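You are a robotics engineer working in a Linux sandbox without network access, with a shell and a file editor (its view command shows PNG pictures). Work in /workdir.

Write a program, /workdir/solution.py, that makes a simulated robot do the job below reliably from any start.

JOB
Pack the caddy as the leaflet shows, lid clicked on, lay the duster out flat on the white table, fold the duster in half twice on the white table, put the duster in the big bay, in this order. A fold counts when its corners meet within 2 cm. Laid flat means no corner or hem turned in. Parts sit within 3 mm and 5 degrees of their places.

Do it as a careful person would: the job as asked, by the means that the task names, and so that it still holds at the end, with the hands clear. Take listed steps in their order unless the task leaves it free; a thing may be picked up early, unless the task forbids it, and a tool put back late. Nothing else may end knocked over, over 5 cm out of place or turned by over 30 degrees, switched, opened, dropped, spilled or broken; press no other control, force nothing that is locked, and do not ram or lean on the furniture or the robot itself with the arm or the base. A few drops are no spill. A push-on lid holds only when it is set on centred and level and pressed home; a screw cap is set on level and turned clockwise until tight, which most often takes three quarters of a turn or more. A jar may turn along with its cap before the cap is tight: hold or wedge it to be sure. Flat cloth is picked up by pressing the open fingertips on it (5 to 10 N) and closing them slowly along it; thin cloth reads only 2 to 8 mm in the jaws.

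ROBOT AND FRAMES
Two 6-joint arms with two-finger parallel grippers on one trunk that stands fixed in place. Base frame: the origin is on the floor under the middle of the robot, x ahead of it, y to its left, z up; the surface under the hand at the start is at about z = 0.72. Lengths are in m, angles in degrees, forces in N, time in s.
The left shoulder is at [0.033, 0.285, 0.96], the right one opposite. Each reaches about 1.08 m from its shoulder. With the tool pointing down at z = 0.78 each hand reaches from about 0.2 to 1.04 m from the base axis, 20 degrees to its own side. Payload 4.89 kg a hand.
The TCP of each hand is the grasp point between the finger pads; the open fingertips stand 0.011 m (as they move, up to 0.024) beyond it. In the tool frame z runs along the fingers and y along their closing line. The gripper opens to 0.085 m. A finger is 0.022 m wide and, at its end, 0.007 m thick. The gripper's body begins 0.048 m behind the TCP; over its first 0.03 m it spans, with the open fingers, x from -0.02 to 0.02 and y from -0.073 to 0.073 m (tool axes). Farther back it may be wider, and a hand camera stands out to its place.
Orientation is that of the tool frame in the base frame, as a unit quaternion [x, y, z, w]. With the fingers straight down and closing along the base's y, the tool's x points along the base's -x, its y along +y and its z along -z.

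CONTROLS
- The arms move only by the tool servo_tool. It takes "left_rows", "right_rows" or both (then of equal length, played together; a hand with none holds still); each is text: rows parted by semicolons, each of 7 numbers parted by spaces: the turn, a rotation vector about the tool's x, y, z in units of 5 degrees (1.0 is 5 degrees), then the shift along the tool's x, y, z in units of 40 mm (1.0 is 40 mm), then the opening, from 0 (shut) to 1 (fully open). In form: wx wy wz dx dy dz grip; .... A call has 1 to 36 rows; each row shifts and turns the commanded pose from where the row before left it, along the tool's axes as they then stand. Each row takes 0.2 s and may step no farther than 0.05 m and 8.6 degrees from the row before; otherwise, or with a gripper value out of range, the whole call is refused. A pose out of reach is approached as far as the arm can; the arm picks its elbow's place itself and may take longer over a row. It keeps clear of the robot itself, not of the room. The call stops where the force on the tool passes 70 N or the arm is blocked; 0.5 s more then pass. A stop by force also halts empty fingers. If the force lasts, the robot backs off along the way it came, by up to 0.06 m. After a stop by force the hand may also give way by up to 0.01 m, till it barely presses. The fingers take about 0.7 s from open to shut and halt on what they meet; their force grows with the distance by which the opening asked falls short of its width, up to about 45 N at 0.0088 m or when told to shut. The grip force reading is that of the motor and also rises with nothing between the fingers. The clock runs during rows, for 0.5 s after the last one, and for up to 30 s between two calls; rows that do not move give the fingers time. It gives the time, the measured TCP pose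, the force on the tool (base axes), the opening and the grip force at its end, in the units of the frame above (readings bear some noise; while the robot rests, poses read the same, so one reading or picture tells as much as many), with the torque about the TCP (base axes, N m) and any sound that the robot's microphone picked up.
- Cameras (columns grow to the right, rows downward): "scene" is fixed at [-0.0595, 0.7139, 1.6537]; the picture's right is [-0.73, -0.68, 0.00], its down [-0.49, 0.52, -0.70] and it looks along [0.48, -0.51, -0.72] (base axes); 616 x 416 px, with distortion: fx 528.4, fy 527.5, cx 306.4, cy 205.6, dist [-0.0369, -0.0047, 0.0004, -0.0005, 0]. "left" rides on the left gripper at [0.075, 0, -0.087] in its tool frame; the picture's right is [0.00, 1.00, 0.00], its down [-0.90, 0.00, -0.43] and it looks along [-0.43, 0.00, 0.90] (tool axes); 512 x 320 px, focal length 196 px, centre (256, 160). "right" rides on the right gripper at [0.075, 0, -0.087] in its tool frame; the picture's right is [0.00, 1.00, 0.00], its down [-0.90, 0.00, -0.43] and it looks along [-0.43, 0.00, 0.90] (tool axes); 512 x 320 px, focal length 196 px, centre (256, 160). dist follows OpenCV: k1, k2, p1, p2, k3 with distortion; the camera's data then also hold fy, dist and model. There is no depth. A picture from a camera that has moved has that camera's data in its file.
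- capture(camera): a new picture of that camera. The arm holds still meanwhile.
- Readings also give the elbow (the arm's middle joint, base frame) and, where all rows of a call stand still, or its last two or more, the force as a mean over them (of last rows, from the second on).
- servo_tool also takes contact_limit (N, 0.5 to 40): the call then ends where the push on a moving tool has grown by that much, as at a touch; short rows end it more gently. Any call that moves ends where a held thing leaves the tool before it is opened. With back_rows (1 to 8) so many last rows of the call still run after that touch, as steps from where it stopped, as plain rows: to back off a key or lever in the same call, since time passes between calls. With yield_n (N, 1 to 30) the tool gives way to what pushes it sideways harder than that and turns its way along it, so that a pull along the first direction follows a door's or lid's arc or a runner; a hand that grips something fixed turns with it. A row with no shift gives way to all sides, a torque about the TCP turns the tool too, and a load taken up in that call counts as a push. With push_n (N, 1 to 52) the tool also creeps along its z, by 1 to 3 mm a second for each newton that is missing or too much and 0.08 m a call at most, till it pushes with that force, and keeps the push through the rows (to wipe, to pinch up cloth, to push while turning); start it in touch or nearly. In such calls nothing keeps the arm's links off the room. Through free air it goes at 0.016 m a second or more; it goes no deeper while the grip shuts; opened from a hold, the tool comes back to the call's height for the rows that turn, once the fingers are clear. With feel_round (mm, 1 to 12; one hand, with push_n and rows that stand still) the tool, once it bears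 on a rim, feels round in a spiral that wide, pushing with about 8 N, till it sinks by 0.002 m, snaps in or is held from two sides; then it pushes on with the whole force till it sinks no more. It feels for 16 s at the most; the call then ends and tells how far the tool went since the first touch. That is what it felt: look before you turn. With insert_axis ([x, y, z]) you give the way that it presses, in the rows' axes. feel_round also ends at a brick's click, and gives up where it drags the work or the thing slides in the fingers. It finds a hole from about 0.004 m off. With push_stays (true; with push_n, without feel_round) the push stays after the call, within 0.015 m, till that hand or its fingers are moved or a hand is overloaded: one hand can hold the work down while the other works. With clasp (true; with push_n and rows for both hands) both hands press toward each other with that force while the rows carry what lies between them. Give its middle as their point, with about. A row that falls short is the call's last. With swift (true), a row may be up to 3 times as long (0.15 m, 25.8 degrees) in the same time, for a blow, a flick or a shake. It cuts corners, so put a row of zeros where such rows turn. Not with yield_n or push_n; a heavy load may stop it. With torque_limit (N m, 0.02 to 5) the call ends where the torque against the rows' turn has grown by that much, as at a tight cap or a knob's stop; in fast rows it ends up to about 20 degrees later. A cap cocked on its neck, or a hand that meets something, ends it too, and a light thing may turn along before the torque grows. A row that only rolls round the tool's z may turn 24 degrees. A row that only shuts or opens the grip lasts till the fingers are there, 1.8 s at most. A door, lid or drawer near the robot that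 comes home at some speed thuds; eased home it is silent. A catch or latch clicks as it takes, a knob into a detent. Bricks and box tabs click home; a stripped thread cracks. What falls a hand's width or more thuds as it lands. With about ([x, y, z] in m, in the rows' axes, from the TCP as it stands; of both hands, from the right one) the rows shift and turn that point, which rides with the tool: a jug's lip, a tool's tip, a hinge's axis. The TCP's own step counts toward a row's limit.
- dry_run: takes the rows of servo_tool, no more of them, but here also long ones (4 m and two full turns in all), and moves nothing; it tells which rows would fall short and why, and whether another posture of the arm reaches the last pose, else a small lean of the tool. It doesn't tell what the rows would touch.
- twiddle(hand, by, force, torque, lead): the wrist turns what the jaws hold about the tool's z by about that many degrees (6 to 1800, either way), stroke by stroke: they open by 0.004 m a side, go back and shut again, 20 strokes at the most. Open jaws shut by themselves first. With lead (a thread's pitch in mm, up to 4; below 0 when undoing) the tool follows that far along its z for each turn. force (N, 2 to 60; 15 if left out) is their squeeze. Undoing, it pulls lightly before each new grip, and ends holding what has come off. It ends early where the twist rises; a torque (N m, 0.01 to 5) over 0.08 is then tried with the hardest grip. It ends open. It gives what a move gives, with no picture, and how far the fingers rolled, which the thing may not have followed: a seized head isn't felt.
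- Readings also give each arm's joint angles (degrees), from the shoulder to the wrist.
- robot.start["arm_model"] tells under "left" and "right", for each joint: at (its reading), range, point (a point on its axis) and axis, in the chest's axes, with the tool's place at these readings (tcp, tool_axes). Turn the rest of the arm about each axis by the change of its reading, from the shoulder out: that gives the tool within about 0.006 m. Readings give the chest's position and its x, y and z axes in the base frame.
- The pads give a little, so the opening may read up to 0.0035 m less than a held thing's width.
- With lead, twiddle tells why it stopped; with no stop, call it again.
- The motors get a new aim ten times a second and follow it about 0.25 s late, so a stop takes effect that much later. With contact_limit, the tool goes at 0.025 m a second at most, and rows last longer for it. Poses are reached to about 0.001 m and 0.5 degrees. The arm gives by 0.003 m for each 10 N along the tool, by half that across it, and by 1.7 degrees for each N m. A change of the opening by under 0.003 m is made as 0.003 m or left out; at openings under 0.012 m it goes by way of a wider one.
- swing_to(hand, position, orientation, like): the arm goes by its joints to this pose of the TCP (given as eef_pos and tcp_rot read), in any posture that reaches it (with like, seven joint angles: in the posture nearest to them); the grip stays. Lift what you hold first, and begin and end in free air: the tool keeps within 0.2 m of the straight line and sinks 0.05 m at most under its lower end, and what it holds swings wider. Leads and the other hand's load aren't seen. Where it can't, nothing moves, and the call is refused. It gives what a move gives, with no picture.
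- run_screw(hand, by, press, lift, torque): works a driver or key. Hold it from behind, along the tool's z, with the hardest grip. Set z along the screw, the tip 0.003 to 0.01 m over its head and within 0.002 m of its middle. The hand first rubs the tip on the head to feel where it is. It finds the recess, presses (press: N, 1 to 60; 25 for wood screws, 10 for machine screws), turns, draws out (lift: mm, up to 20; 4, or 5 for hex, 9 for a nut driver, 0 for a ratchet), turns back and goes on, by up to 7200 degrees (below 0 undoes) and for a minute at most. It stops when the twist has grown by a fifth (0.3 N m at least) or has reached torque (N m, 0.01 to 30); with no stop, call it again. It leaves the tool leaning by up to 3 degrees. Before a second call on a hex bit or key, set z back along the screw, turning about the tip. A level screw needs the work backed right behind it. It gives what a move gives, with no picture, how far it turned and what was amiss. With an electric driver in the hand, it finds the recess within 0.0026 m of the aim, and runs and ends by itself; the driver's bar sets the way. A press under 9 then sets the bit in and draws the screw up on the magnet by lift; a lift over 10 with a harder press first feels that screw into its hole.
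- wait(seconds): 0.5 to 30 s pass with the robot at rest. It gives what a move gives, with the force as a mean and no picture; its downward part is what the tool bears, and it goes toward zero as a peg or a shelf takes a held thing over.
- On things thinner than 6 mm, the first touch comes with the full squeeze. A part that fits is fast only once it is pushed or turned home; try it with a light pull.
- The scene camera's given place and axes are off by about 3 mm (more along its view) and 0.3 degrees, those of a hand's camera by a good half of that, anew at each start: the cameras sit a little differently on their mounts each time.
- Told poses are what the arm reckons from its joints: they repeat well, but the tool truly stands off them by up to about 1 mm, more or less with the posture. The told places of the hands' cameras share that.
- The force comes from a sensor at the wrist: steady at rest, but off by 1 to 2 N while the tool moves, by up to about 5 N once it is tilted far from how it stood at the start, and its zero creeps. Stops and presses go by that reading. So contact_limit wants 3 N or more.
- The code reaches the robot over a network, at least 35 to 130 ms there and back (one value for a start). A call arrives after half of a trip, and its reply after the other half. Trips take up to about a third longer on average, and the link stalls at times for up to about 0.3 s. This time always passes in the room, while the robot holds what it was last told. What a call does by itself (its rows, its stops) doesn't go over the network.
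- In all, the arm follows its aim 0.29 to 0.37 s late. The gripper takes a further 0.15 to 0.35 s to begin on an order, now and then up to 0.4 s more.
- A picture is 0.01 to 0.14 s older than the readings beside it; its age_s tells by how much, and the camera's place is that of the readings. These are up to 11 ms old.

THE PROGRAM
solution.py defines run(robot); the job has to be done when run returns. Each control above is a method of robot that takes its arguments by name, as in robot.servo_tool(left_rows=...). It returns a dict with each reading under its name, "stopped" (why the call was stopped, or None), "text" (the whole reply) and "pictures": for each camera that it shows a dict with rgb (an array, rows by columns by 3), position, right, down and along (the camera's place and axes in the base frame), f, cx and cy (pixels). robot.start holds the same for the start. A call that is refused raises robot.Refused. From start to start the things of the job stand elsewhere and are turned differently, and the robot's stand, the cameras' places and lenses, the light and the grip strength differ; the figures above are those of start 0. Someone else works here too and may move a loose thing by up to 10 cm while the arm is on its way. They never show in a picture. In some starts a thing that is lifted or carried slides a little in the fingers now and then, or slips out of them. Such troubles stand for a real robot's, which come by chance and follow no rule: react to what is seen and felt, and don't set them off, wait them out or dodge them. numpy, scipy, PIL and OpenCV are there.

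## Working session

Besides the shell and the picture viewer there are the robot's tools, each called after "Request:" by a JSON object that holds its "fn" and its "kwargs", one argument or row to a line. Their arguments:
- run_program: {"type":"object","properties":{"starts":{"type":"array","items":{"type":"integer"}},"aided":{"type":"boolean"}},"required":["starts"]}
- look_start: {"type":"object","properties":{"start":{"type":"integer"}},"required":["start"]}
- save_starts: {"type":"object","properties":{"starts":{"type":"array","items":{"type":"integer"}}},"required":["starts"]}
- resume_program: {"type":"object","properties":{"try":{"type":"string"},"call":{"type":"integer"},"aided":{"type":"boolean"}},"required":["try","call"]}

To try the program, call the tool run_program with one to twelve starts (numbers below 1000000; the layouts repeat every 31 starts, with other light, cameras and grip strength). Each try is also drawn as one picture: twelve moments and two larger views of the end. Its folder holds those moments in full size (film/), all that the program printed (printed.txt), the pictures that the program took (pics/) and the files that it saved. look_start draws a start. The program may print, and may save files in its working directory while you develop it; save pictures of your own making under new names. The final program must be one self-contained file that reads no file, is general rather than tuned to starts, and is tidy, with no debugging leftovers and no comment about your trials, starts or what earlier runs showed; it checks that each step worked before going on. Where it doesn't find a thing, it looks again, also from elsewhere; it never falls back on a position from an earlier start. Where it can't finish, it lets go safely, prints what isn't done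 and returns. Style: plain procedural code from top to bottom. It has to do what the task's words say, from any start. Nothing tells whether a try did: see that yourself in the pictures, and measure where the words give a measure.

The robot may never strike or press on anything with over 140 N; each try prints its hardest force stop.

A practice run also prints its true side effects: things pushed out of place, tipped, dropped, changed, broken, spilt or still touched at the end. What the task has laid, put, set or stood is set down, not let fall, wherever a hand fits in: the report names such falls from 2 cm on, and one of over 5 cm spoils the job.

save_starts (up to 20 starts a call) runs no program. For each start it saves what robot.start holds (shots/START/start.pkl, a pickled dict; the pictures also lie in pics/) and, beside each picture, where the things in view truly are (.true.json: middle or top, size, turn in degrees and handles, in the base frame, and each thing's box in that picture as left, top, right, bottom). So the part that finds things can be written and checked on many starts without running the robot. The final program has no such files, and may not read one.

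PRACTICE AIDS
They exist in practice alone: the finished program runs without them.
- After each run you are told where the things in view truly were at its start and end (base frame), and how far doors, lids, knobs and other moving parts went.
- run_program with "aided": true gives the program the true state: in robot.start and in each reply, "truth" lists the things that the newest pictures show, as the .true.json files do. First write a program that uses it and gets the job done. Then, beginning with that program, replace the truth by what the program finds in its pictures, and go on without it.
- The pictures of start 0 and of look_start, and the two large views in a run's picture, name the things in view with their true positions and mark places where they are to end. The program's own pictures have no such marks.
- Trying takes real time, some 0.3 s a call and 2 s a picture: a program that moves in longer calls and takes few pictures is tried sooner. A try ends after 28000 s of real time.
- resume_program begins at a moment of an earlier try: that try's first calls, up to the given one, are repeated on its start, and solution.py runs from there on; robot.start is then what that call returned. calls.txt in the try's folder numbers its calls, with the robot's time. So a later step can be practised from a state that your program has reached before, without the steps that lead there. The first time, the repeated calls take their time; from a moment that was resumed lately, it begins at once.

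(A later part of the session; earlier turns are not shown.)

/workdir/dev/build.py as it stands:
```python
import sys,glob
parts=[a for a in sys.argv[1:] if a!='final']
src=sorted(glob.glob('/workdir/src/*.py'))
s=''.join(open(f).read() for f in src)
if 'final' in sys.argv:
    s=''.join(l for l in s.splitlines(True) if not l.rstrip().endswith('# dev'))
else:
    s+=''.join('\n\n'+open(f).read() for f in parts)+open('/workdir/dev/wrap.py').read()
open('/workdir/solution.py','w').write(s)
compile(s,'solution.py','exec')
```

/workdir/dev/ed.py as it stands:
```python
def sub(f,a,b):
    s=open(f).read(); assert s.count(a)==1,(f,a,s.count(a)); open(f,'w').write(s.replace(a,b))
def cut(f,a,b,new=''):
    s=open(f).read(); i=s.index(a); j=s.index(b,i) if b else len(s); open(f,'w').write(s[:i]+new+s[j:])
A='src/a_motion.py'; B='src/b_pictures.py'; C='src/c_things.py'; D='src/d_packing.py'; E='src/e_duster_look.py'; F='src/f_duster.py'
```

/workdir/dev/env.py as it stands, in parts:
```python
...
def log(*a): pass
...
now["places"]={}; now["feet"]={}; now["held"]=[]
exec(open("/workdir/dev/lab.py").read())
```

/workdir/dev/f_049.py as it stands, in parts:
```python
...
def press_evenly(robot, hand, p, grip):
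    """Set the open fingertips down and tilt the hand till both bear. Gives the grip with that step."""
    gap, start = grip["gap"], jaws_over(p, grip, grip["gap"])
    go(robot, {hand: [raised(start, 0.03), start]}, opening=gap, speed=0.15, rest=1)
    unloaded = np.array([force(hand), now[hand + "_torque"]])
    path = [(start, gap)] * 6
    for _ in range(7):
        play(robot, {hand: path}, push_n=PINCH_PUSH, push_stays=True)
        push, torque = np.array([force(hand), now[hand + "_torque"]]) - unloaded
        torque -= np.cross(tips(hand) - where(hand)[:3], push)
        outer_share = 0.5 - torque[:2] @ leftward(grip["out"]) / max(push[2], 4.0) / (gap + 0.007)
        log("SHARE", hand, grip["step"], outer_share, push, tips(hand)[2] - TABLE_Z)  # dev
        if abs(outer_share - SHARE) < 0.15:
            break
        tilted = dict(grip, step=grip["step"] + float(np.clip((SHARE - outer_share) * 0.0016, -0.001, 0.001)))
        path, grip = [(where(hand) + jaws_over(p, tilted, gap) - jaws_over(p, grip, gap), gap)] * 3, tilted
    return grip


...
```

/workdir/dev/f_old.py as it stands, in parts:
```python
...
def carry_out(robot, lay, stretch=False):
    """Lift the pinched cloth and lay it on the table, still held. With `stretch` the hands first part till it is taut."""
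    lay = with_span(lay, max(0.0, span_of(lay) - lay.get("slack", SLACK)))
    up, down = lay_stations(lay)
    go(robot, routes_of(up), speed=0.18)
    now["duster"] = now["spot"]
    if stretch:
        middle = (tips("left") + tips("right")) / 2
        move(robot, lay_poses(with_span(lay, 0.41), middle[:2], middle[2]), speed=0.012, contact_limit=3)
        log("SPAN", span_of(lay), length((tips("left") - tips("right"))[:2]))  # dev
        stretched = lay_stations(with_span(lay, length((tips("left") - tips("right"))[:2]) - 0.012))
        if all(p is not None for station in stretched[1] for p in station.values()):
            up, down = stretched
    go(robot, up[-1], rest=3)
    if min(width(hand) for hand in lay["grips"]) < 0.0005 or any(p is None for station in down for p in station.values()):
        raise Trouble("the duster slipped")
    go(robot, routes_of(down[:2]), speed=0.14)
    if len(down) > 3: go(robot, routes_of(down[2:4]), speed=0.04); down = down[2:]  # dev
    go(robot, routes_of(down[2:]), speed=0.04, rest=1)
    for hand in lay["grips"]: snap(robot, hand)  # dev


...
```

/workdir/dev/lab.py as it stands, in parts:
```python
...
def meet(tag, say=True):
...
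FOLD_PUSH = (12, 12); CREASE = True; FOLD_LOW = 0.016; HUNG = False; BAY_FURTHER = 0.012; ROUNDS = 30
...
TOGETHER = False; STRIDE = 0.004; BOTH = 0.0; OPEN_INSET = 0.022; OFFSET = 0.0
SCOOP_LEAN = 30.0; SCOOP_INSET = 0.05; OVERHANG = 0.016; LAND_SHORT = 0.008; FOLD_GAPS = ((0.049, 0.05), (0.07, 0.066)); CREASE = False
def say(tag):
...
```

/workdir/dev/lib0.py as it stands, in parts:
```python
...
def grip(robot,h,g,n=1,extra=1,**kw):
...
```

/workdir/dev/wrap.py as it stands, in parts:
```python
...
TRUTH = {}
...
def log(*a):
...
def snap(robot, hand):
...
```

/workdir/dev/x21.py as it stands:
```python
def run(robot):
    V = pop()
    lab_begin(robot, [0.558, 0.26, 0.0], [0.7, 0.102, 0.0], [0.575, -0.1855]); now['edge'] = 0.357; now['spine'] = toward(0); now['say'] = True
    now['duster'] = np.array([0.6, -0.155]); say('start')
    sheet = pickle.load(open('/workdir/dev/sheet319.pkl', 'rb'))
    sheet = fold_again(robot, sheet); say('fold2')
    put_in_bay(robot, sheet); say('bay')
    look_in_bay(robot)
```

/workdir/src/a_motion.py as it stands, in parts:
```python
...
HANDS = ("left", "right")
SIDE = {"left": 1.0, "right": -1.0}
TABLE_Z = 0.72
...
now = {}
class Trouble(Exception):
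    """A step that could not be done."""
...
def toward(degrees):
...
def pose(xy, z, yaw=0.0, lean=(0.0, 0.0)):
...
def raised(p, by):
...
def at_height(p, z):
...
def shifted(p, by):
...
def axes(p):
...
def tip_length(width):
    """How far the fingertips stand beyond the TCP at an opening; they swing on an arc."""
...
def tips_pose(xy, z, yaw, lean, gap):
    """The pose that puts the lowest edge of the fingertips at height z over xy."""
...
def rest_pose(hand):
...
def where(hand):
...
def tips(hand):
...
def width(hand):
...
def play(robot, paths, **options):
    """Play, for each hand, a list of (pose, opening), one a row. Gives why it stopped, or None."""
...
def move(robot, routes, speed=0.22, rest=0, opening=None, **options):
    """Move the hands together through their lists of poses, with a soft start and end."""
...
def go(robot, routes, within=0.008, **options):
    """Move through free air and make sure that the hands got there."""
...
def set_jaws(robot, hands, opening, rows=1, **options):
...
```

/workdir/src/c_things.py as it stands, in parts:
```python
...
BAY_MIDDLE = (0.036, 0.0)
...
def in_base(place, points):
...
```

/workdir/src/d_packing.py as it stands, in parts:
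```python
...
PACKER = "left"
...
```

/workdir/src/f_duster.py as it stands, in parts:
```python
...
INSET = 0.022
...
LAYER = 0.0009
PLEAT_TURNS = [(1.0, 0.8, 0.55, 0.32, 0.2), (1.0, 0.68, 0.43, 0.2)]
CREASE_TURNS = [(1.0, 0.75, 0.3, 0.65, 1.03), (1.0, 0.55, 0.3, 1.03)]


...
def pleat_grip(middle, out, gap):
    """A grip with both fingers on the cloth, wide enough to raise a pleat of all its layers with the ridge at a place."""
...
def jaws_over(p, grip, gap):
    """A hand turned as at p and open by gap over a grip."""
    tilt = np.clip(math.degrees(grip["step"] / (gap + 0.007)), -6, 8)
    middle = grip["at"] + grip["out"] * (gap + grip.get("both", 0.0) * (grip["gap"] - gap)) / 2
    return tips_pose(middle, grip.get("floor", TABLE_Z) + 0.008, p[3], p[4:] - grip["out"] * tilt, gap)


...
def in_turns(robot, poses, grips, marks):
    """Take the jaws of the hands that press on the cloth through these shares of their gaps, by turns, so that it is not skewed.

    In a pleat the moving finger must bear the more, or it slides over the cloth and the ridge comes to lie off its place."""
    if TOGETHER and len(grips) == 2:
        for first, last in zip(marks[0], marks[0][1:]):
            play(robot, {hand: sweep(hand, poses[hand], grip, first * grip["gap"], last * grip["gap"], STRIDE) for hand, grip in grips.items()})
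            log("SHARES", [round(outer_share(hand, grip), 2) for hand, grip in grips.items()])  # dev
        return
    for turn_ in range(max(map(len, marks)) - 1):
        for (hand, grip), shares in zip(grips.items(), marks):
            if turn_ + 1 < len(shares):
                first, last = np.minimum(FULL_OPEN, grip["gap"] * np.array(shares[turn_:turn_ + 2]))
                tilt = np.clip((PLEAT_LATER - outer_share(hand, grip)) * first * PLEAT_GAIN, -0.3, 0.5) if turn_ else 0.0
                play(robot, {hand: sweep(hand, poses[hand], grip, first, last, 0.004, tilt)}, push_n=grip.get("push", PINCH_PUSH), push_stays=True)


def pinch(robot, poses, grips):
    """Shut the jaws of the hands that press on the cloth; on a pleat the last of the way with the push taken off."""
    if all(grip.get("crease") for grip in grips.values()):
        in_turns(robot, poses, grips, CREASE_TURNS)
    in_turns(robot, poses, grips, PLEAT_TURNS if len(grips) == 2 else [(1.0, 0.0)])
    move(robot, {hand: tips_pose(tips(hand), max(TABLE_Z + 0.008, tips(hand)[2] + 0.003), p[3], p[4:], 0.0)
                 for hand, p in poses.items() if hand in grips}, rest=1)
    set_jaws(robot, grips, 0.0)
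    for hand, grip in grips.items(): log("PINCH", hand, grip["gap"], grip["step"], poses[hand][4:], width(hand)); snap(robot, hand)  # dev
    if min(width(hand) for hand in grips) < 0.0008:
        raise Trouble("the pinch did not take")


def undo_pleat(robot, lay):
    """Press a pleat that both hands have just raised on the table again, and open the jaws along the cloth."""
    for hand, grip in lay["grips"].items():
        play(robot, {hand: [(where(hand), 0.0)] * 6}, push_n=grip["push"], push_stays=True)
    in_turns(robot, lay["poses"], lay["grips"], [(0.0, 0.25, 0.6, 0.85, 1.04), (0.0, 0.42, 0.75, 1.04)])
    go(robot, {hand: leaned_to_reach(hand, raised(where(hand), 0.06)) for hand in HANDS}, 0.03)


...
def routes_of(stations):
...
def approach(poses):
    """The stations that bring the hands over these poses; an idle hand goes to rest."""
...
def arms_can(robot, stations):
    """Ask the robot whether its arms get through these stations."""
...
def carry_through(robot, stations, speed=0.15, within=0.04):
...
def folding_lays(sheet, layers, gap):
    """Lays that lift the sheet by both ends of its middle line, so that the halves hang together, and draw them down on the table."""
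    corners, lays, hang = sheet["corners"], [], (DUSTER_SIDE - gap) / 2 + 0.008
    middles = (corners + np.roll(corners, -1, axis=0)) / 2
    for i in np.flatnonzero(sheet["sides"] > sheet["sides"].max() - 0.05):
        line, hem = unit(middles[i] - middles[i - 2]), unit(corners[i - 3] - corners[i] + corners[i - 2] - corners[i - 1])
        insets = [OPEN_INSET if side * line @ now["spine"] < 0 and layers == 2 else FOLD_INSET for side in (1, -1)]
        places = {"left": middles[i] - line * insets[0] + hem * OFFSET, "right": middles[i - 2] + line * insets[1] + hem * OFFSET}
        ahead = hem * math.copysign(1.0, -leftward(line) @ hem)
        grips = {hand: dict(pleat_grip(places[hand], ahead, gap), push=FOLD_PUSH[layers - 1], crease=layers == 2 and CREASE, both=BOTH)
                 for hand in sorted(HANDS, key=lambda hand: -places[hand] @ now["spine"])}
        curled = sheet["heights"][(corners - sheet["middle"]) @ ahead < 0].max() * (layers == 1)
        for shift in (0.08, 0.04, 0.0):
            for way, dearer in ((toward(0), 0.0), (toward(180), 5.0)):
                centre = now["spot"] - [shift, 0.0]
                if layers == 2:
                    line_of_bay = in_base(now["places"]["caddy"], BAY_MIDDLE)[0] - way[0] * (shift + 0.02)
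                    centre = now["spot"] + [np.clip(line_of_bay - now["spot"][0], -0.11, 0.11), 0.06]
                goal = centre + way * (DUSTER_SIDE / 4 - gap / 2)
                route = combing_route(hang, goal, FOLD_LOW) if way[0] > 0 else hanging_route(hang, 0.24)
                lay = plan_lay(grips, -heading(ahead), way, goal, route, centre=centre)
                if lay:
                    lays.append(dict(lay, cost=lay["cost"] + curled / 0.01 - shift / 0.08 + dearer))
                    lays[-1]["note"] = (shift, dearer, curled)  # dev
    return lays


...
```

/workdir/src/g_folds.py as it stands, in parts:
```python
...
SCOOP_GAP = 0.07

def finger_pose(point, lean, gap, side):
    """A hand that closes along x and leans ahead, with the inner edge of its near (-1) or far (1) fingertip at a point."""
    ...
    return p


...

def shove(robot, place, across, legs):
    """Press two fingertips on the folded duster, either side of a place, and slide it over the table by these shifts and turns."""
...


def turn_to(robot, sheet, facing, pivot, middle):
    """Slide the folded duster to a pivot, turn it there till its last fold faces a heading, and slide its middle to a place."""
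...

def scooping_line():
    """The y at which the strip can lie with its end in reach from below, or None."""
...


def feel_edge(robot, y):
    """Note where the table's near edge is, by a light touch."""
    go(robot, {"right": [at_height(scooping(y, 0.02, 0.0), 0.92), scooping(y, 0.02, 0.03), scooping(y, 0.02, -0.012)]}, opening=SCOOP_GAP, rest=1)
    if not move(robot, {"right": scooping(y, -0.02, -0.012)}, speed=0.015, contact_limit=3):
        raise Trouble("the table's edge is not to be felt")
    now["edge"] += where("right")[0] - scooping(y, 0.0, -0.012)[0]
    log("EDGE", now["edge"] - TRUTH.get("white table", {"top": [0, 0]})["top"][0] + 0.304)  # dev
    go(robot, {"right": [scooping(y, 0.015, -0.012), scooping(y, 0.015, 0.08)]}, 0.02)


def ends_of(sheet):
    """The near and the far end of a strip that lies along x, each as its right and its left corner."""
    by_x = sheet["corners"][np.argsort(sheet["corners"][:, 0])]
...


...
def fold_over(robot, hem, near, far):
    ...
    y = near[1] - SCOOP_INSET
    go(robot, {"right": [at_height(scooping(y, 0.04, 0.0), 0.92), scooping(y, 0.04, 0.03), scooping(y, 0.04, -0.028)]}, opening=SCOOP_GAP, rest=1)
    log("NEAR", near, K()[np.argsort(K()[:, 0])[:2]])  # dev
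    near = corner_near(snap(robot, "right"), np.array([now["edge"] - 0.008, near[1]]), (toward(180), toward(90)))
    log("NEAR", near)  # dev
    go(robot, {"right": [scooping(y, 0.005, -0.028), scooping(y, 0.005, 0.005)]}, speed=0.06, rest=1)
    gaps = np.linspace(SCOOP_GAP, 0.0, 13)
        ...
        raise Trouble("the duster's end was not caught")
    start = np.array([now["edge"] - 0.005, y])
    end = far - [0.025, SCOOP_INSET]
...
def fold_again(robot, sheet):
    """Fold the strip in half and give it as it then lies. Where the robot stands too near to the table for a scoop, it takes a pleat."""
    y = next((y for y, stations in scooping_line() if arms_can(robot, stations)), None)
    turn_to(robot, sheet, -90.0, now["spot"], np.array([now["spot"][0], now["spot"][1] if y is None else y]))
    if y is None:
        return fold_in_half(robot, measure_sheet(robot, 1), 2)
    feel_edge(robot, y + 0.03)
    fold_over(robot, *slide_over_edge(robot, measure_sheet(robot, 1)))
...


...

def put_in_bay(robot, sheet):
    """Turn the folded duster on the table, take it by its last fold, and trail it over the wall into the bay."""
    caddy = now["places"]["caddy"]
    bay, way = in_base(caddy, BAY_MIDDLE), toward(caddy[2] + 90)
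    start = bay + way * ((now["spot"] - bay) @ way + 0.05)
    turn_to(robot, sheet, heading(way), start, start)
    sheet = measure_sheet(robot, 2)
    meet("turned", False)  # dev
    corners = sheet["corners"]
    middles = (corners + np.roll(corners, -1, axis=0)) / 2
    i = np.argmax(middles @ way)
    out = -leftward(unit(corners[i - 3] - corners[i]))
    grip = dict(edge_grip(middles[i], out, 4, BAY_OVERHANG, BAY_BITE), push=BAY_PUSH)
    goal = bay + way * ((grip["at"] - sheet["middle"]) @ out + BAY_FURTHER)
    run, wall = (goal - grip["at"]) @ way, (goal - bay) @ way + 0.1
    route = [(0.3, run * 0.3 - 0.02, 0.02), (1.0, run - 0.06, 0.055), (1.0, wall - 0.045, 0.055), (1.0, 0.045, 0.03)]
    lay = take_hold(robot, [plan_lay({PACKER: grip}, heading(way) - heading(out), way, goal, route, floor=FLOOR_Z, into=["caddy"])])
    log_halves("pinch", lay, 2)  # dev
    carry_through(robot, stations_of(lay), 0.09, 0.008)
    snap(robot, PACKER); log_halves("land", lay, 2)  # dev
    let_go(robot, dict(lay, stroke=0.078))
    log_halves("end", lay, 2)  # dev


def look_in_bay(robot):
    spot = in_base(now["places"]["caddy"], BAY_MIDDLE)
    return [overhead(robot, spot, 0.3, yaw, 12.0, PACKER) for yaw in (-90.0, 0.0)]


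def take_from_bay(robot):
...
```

```bash
cd /workdir; cp src/g_folds.py dev/g_069.py; cp src/f_duster.py dev/f_069.py; python3 - <<'E'
import sys; sys.path.insert(0,'dev')
from ed import *
G='src/g_folds.py'
sub(F,'''    middle = grip["at"] + grip["out"] * (gap + grip.get("both", 0.0) * (grip["gap"] - gap)) / 2
    return tips_pose(middle, grip.get''','''    return tips_pose(grip["at"] + grip["out"] * gap / 2, grip.get''')
cut(F,'    if TOGETHER and len','    for turn_ in range')
sub(F,'''    if all(grip.get("crease") for grip in grips.values()):
        in_turns(robot, poses, grips, CREASE_TURNS)
''','')
sub(F,'CREASE_TURNS = [(1.0, 0.75, 0.3, 0.65, 1.03), (1.0, 0.55, 0.3, 1.03)]\n','')
sub(F,'''        insets = [OPEN_INSET if side * line @ now["spine"] < 0 and layers == 2 else FOLD_INSET for side in (1, -1)]
        places = {"left": middles[i] - line * insets[0] + hem * OFFSET, "right": middles[i - 2] + line * insets[1] + hem * OFFSET}
''','''        places = {"left": middles[i] - line * INSET, "right": middles[i - 2] + line * INSET}
''')
sub(F,'''        grips = {hand: dict(pleat_grip(places[hand], ahead, gap), push=FOLD_PUSH[layers - 1], crease=layers == 2 and CREASE, both=BOTH)
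                 for hand in sorted(HANDS, key=lambda hand: -places[hand] @ now["spine"])}
''','''        grips = {hand: pleat_grip(places[hand], ahead, gap) for hand in sorted(HANDS, key=lambda hand: -places[hand] @ now["spine"])}
''')
sub(F,'push_n=grip["push"], push_stays=True)\n    in_turns(robot, lay','push_n=PINCH_PUSH, push_stays=True)\n    in_turns(robot, lay')
sub(F,'for hand, grip in lay["grips"].items():\n        play(robot, {hand: [(where(hand), 0.0)] * 6}','for hand in lay["grips"]:\n        play(robot, {hand: [(where(hand), 0.0)] * 6}')
cut(G,'def finger_pose','def shove','''def finger_pose(point, lean, gap, side, yaw=-90.0):
    """A hand that leans along its closing line, with the inner edge of its rear (-1) or front (1) fingertip at a point."""
    p = pose(point, point[2], yaw, lean * toward(yaw + 90))
    p[:3] -= axes(p) @ [0.0, side * gap / 2, tip_length(gap)]
    return p


def scooping(hand, y, beyond, above, gap=SCOOP_GAP):
    """A hand that leans ahead, with the lower fingertip this far beyond the table's near edge and above its top."""
    return finger_pose([now["edge"] - beyond, y, TABLE_Z + above], -SIDE[hand] * SCOOP_LEAN, gap, SIDE[hand], SIDE[hand] * 90)


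def way_down(hand, y):
    """The stations that bring a hand down beside the table's near edge, the other to its rest."""
    over = scooping(hand, y, 0.04, 0.03)
    return approach({hand: over})[:2] + [{other: p if other == hand else rest_pose(other) for other in HANDS} for p in (over, raised(over, -0.058))]


def scooping_line(robot, hand, choices):
    """The first y of these at which a hand can get under what overhangs the table's edge, or None."""
    return next((y for y in choices if arms_can(robot, way_down(hand, y) + [{hand: scooping(hand, y, 0.0, 0.005, 0.0)}])), None)


def scoop(robot, hand, y, layers):
    """From beside the table, lift one finger under the cloth that overhangs, and shut the other on it."""
    go(robot, {hand: [scooping(hand, y, 0.005, -0.028), scooping(hand, y, 0.005, 0.005)]}, speed=0.06, rest=1)
    gaps = np.linspace(SCOOP_GAP, 0.0, 13)
    play(robot, {hand: [(scooping(hand, y, 0.005, 0.005, lagging), gap) for lagging, gap in zip(gaps, [*gaps[1:], 0.0])]})
    set_jaws(robot, [hand], 0.0)
    log("SCOOP", layers, width(hand)); snap(robot, hand)  # dev
    if width(hand) < LAYER * (layers - 0.4):
        raise Trouble("the duster's edge was not caught")


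''')
cut(G,'def scooping_line():','def ends_of','''def feel_edge(robot, y):
    """Note where the table's near edge is, by a light touch."""
    beside = scooping("right", y, 0.02, -0.012)
    go(robot, {"right": [at_height(beside, 0.92), raised(beside, 0.04), beside]}, opening=SCOOP_GAP, rest=1)
    if not move(robot, {"right": shifted(beside, [0.04, 0.0])}, speed=0.015, contact_limit=3):
        raise Trouble("the table's edge is not to be felt")
    now["edge"] += where("right")[0] - beside[0] - 0.02
    log("EDGE", now["edge"] - TRUTH.get("white table", {"top": [0, 0]})["top"][0] + 0.304)  # dev
    go(robot, {"right": [scooping("right", y, 0.015, above) for above in (-0.012, 0.08)]}, 0.02)


''')
sub(G,'''    go(robot, {"right": [at_height(scooping(y, 0.04, 0.0), 0.92), scooping(y, 0.04, 0.03), scooping(y, 0.04, -0.028)]}, opening=SCOOP_GAP, rest=1)
''','''    go(robot, routes_of(way_down("right", y)), opening=SCOOP_GAP, rest=1)
''')
cut(G,'    go(robot, {"right": [scooping(y, 0.005, -0.028)','    start = np.array([now["edge"] - 0.005, y])','    scoop(robot, "right", y, 2)\n')
sub(G,'''    y = next((y for y, stations in scooping_line() if arms_can(robot, stations)), None)
''','''    y = scooping_line(robot, "right", now["spot"][1] + np.array([0.08, 0.11, 0.03]))
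''')
sub(G,'now["spot"][1] if y is None else y]))','now["spot"][1] if y is None else y - 0.03]))')
sub(G,'feel_edge(robot, y + 0.03)','feel_edge(robot, y)')
sub(G,'def put_in_bay(robot, sheet):','''def put_in_bay(robot, sheet):
    """Slide the folded duster to the table's edge, scoop it up by its last fold, and trail it over the wall into the bay."""
    caddy = now["places"]["caddy"]
    bay, way = in_base(caddy, BAY_MIDDLE), toward(caddy[2] + 90)
    y = scooping_line(robot, PACKER, caddy[1] - np.array([0.33, 0.28, 0.38]))
    if y is None:
        return pinch_into_bay(robot, sheet)
    half = np.sort((sheet["corners"] - sheet["middle"]) @ now["spine"])[2:].mean() + 0.002
    turn_to(robot, sheet, 180.0, sheet["middle"], np.array([now["edge"] - BAY_OVER + half, y]))
    meet("edge", False); say("edge")  # dev
    go(robot, routes_of(way_down(PACKER, y)), opening=SCOOP_GAP, rest=1)
    snap(robot, PACKER)  # dev
    scoop(robot, PACKER, y, 4)
    say("scoop")  # dev
    goal, held = bay + way * (half - BAY_OVER + 0.005 + BAY_FURTHER), tips(PACKER)[:2]
    stations = [finger_pose([*held, TABLE_Z + height], lean, 0.0, 1, 90.0) for height, lean in ((0.04, -SCOOP_LEAN), (0.19, 0.0))]
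    stations += [finger_pose([*(goal - way * back), TABLE_Z + height], lean, 0.0, 1, caddy[2]) for back, height, lean in BAY_ROUTE]
    carry_through(robot, [{PACKER: p} for p in stations[:3]], 0.1)
    say("hang")  # dev
    carry_through(robot, [{PACKER: p} for p in stations[3:]], 0.08, 0.008)
    say("land"); snap(robot, PACKER)  # dev
    gaps = np.linspace(0.0, 0.024, 5)
    leaving = [finger_pose([*goal, TABLE_Z + BAY_ROUTE[-1][1]], BAY_ROUTE[-1][2], gap, 1, caddy[2]) for gap in gaps]
    play(robot, {PACKER: list(zip(leaving, [*gaps[1:], gaps[-1]]))})
    go(robot, {PACKER: [leaving[-1] + [*way * ahead, up, 0, 0, 0] for ahead, up in ((0.012, 0.004), (0.03, 0.06))]}, 0.02, speed=0.06)
    snap(robot, PACKER)  # dev


def pinch_into_bay(robot, sheet):''')
s=open('dev/lab.py').read()
s+='''
LAND_SHORT = 0.0; BAY_OVER = 0.022; BAY_FURTHER = 0.002
BAY_ROUTE = ((0.33, 0.19, 0.0), (0.2, 0.085, -15.0), (0.14, 0.07, -25.0), (0.045, 0.035, -30.0), (0.0, 0.014, -30.0))
'''
open('dev/lab.py','w').write(s)
E
python3 dev/build.py dev/lab.py dev/x21.py; echo "LAND_SHORT=0.0" > dev/queue.txt
```

```text
(no output)
```

Request:
{"fn": "resume_program", "kwargs": {
  "try": "057_start319",
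  "call": 145,
  "aided": true
}}

```text
start 319: the program ran to its end; ended at 418 s after 66 calls; force stops 0; side effects: none; picture: runs/070_start319/film.png
truly, at the start (base frame, m): little wax tin middle [0.486, 0.102, 0.736], turned -165.0 degrees; cork block middle [0.57, 0.108, 0.735], turned -82.0 degrees; dark filler stick middle [0.724, 0.11, 0.755], turned -72.0 degrees; wax brush middle [0.676, 0.094, 0.767], turned -72.0 degrees; red wax lid middle [0.455, -0.005, 0.725], turned 49.0 degrees; duster middle [0.515, -0.21, 0.745], its own corners [[0.58, -0.203, 0.721], [0.567, -0.315, 0.721], [0.559, -0.193, 0.783], [0.431, -0.117, 0.721]], 23% lying open; white table top [0.667, -0.01, 0.72], turned -90.0 degrees; big bay top [0.594, 0.26, 0.725], turned -90.0 degrees; caddy leaflet middle [0.873, 0.328, 0.853], turned -89.0 degrees; polishing caddy middle [0.558, 0.26, 0.734], turned -90.0 degrees; brush holder middle [0.7, 0.102, 0.73], turned -72.0 degrees
truly, at the end (base frame, m): little wax tin middle [0.486, 0.102, 0.736], turned -165.0 degrees; dark filler stick middle [0.724, 0.11, 0.755], turned -72.0 degrees; wax brush middle [0.676, 0.094, 0.767], turned -72.0 degrees; red wax lid middle [0.429, 0.038, 0.725], turned -21.0 degrees; duster middle [0.585, 0.222, 0.74], its own corners [[0.547, 0.087, 0.73], [0.54, 0.12, 0.721], [0.662, 0.173, 0.727], [0.655, 0.187, 0.736]], 28% lying open; white table top [0.667, -0.01, 0.72], turned -90.0 degrees; big bay top [0.594, 0.26, 0.725], turned -90.0 degrees; polishing caddy middle [0.558, 0.26, 0.734], turned -90.0 degrees; brush holder middle [0.7, 0.102, 0.73], turned -72.0 degrees; caddy leaflet middle [0.873, 0.328, 0.853], turned -89.0 degrees; corner cap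 middle [0.438, -0.825, 0.739], turned -90.0 degrees; upright divider middle [0.603, -0.825, 0.768], turned -90.0 degrees; corner cap middle [0.438, -0.867, 0.739], turned -90.0 degrees
LAND_SHORT=0.0
start  (521 -322 1) (523 -326 1) (521 12 1) (522 11 2) top 0.728 spread 338 275.0
fold2  (675 -49 8) (674 -49 9) (676 -48 1) (678 -49 1) top 0.734 spread 9 365.4
edge   (506 10 8) (504 10 8) (506 10 1) (508 9 1) top 0.733 spread 8 380.0
scoop  (504 9 8) (495 10 9) (506 10 1) (507 8 1) top 0.743 spread 15 392.8
hang   (506 25 1) (643 -17 45) (646 33 30) (521 46 1) top 0.928 spread 150 398.6
land   (547 87 9) (655 187 17) (662 173 7) (540 120 1) top 0.78 spread 147 404.9
bay    (547 87 10) (655 187 16) (662 173 7) (540 120 1) top 0.78 spread 147 409.5
```

```bash
cd /workdir; grep -E "^(EDGE|OVER|NEAR|FAR|SCOOP|MEET|SHEET2)" runs/070_start319/log.txt | cut -c1-200; tail -32 runs/070_start319/log.txt | cut -c1-200; cat dev/vr.py
```

```text
EDGE -0.0035
SHEET2 0.4715 [0.3215, 0.1583, 0.3261, 0.1587] [0.0011, 0.0004, 0.004, 0.004] h [-1.0, 0.0, -1.0, -1.0] true [1.0, 2.0, 2.0, 1.0] [[-5.0, 158.0], [12.0, 159.0], [6.0, 0.0], [-2.0, 2.0]]
OVER 0.3261 0.0693 -2.4125
SHEET2 0.4736 [0.1593, 0.3297, 0.1575, 0.323] [0.0009, 0.0029, 0.0008, 0.0022] h [-7.0, -4.0, 3.0, -4.0] true [-11.0, -11.0, 2.0, 2.0] [[-4.0, 0.0], [-5.0, 160.0], [-1.0, 160.0], [6.0, 2.0]]
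OVER 0.3261 0.0017 0.8995
NEAR [0.3483, -0.0574] [[0.344, -0.055, 0.719], [0.344, -0.057, 0.709]]
NEAR [0.3394, -0.0573]
SCOOP 2 0.002
FAR [0.6713, -0.0532] [[0.674, -0.049, 0.721], [0.673, -0.05, 0.722]]
FAR [0.6675, -0.0512] 0.0131 35
SHEET2 0.2379 [0.1643, 0.1616, 0.1583, 0.1616] [0.0033, 0.0023, 0.0016, 0.0012] h [7.0, 9.0, -1.0, 4.0] true [9.0, 9.0, 1.0, 9.0] [[162.0, -0.0], [159.0, 164.0], [1.0, 162.0], [1.0, 4.0]]
MEET edge [2, 2, 7, 7, 7, 8] z[8, 1, 1, 8] 0.27 0.733
SCOOP 4 0.0123
#48 374.8 shove<turn_to<put_in_bay {'push_n': 6, 'push_stays': True}  R2[0.5941 -0.1310 0.7384|0.0 0.2 0.1] F[-0.3, -0.4, 4.9] w0.0703
   K [[676, -49, 728], [679, -50, 721], [677, -49, 721], [675, -49, 729]]
#49 378.9 shove<turn_to<put_in_bay {'push_n': 6, 'push_stays': True}  R17[0.4213 -0.0698 0.7384|-0.2 0.2 -0.2] F[1.9, -1.6, 5.2] w0.0703
   K [[506, 10, 728], [508, 9, 721], [507, 10, 721], [504, 10, 729]]
#50 380.0 shove<turn_to   R2[0.4204 -0.0702 0.7860|-0.1 -0.0 -0.2] F[0.4, -0.2, -0.5] w0.0700
   K [[506, 10, 728], [508, 9, 721], [506, 10, 721], [504, 10, 728]]
MEET edge [2, 2, 7, 7, 7, 8] z[8, 1, 1, 8] 0.27 0.733
#51 385.5 put_in_bay   L24[0.3399 -0.0702 0.7253|89.8 30.0 -0.2] F[0.1, 0.1, -0.2] w0.0703 R24[0.4515 -0.5710 1.0785|-0.1 0.1 0.2] F[0.0, 0.2, -0.2] w0.0700
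   K [[506, 10, 728], [508, 9, 721], [506, 10, 721], [504, 10, 728]]
#52 capture 11 left put_in_bay [[0.506, 0.01, 0.728], [0.508, 0.009, 0.721], [0.506, 0.01, 0.721], [0.504, 0.01, 0.728]] 0.27 0.733
#53 387.9 scoop<put_in_bay   L8[0.3765 -0.0700 0.7567|89.8 30.0 -0.2] F[-0.2, 0.4, -1.1] w0.0703
   K [[506, 10, 728], [508, 9, 721], [506, 10, 721], [504, 10, 728]]
#54 391.9 scoop<put_in_bay   L13[0.3429 -0.0700 0.7458|90.3 30.0 0.1] F[-0.5, 0.7, -0.5] w0.0123
   K [[505, 9, 728], [507, 8, 721], [506, 10, 721], [495, 10, 729]]
#55 392.8 set_jaws<scoop<put_in_bay   L1[0.3429 -0.0700 0.7458|90.3 30.0 0.1] F[0.1, 0.6, -0.7] w0.0123
   K [[504, 9, 728], [507, 8, 721], [506, 10, 721], [495, 10, 729]]
SCOOP 4 0.0123
#56 capture 12 left scoop<put_in_bay [[0.504, 0.009, 0.728], [0.507, 0.008, 0.721], [0.506, 0.01, 0.721], [0.495, 0.01, 0.729]] 0.26 0.743
#57 398.6 carry_through<put_in_bay   L25[0.5937 -0.0029 0.9345|-0.2 0.1 0.3] F[0.0, 0.9, -1.0] w0.0120
   K [[506, 25, 721], [521, 46, 721], [646, 33, 750], [643, -17, 765]]
#58 404.9 carry_through<put_in_bay   L28[0.5927 0.3386 0.7539|0.1 -0.1 -30.0] F[1.4, 1.7, 2.4] w0.0120
   K [[547, 87, 729], [540, 120, 721], [662, 173, 727], [655, 187, 737]]
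#59 capture 13 left put_in_bay [[0.547, 0.087, 0.729], [0.54, 0.12, 0.721], [0.662, 0.173, 0.727], [0.655, 0.187, 0.737]] 0.28 0.78
#60 407.4 put_in_bay   L5[0.5943 0.3292 0.7607|0.1 -0.1 -30.0] F[1.0, 1.9, 2.6] w0.0241
   K [[547, 87, 730], [540, 120, 721], [662, 173, 727], [655, 186, 736]]
#61 409.5 put_in_bay   L7[0.5935 0.3598 0.8203|0.1 -0.1 -30.0] F[1.2, 1.3, 1.4] w0.0241
   K [[547, 87, 730], [540, 120, 721], [662, 173, 727], [655, 187, 736]]
#62 capture 14 left put_in_bay [[0.547, 0.087, 0.73], [0.54, 0.12, 0.721], [0.662, 0.173, 0.727], [0.655, 0.187, 0.736]] 0.28 0.78
#63 414.3 overhead<look_in_bay   L20[0.5934 0.2467 0.9363|-90.1 0.5 -2.3] F[-0.3, 1.3, -0.1] w0.0848 R20[0.4503 -0.5691 1.0796|0.3 -0.2 -0.0] F[0.7, 0.0, -0.7] w0.0848
#64 capture 15 left overhead<look_in_bay [[0.547, 0.087, 0.73], [0.54, 0.12, 0.721], [0.662, 0.173, 0.727], [0.655, 0.187, 0.736]] 0.28 0.78
#65 418.1 overhead<look_in_bay   L15[0.6076 0.2597 0.9361|0.1 1.6 0.0] F[-0.6, 0.7, -1.0] w0.0848 R15[0.4501 -0.5707 1.0797|-0.2 -0.2 0.0] F[0.6, -0.4, -0.4] w0.0848
#66 capture 16 left overhead<look_in_bay [[0.547, 0.087, 0.73], [0.54, 0.12, 0.721], [0.662, 0.173, 0.727], [0.655, 0.187, 0.736]] 0.28 0.78
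from env import *
V=views(sys.argv[1] if '/' in sys.argv[1] else runs(int(sys.argv[1]))[0]); a=int(sys.argv[2]); b=int(sys.argv[3]) if len(sys.argv)>3 else len(V)
ims=[]
for i,v in list(enumerate(V))[a:b]:
    im=np.ascontiguousarray(v['rgb'][...,::-1]); cv2.putText(im,'%d %s'%(i,v['who'][0]),(3,18),0,0.6,(0,0,255),2); ims.append(im)
mont(ims,'/workdir/view/a.png',3,1.0)
```

View /workdir/runs/070_start319/film.png

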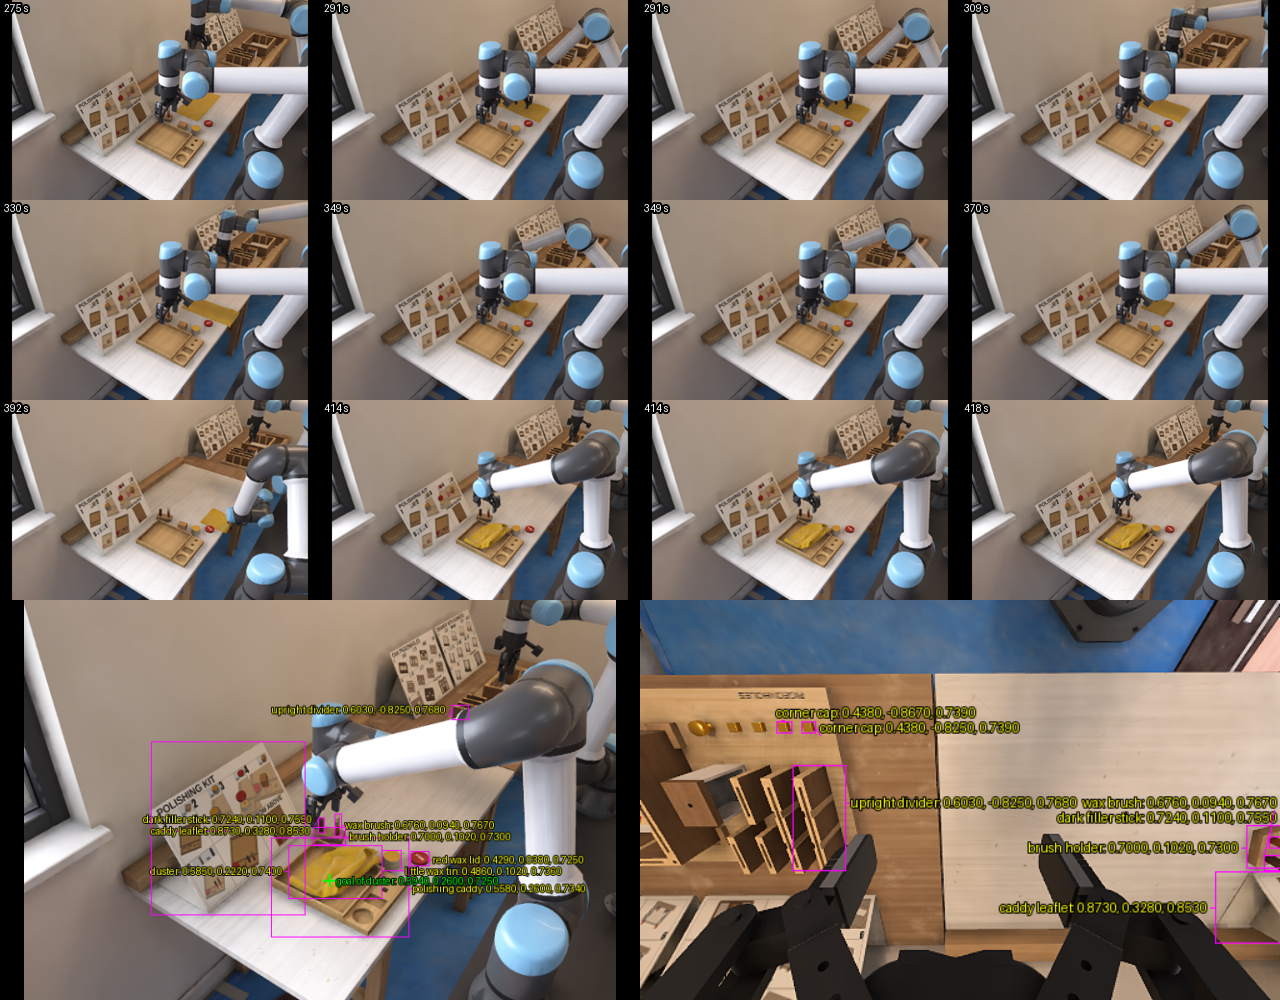

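```bash
cd /workdir/dev; python3 vr.py 70 3 15
```

```text
(no output)
```

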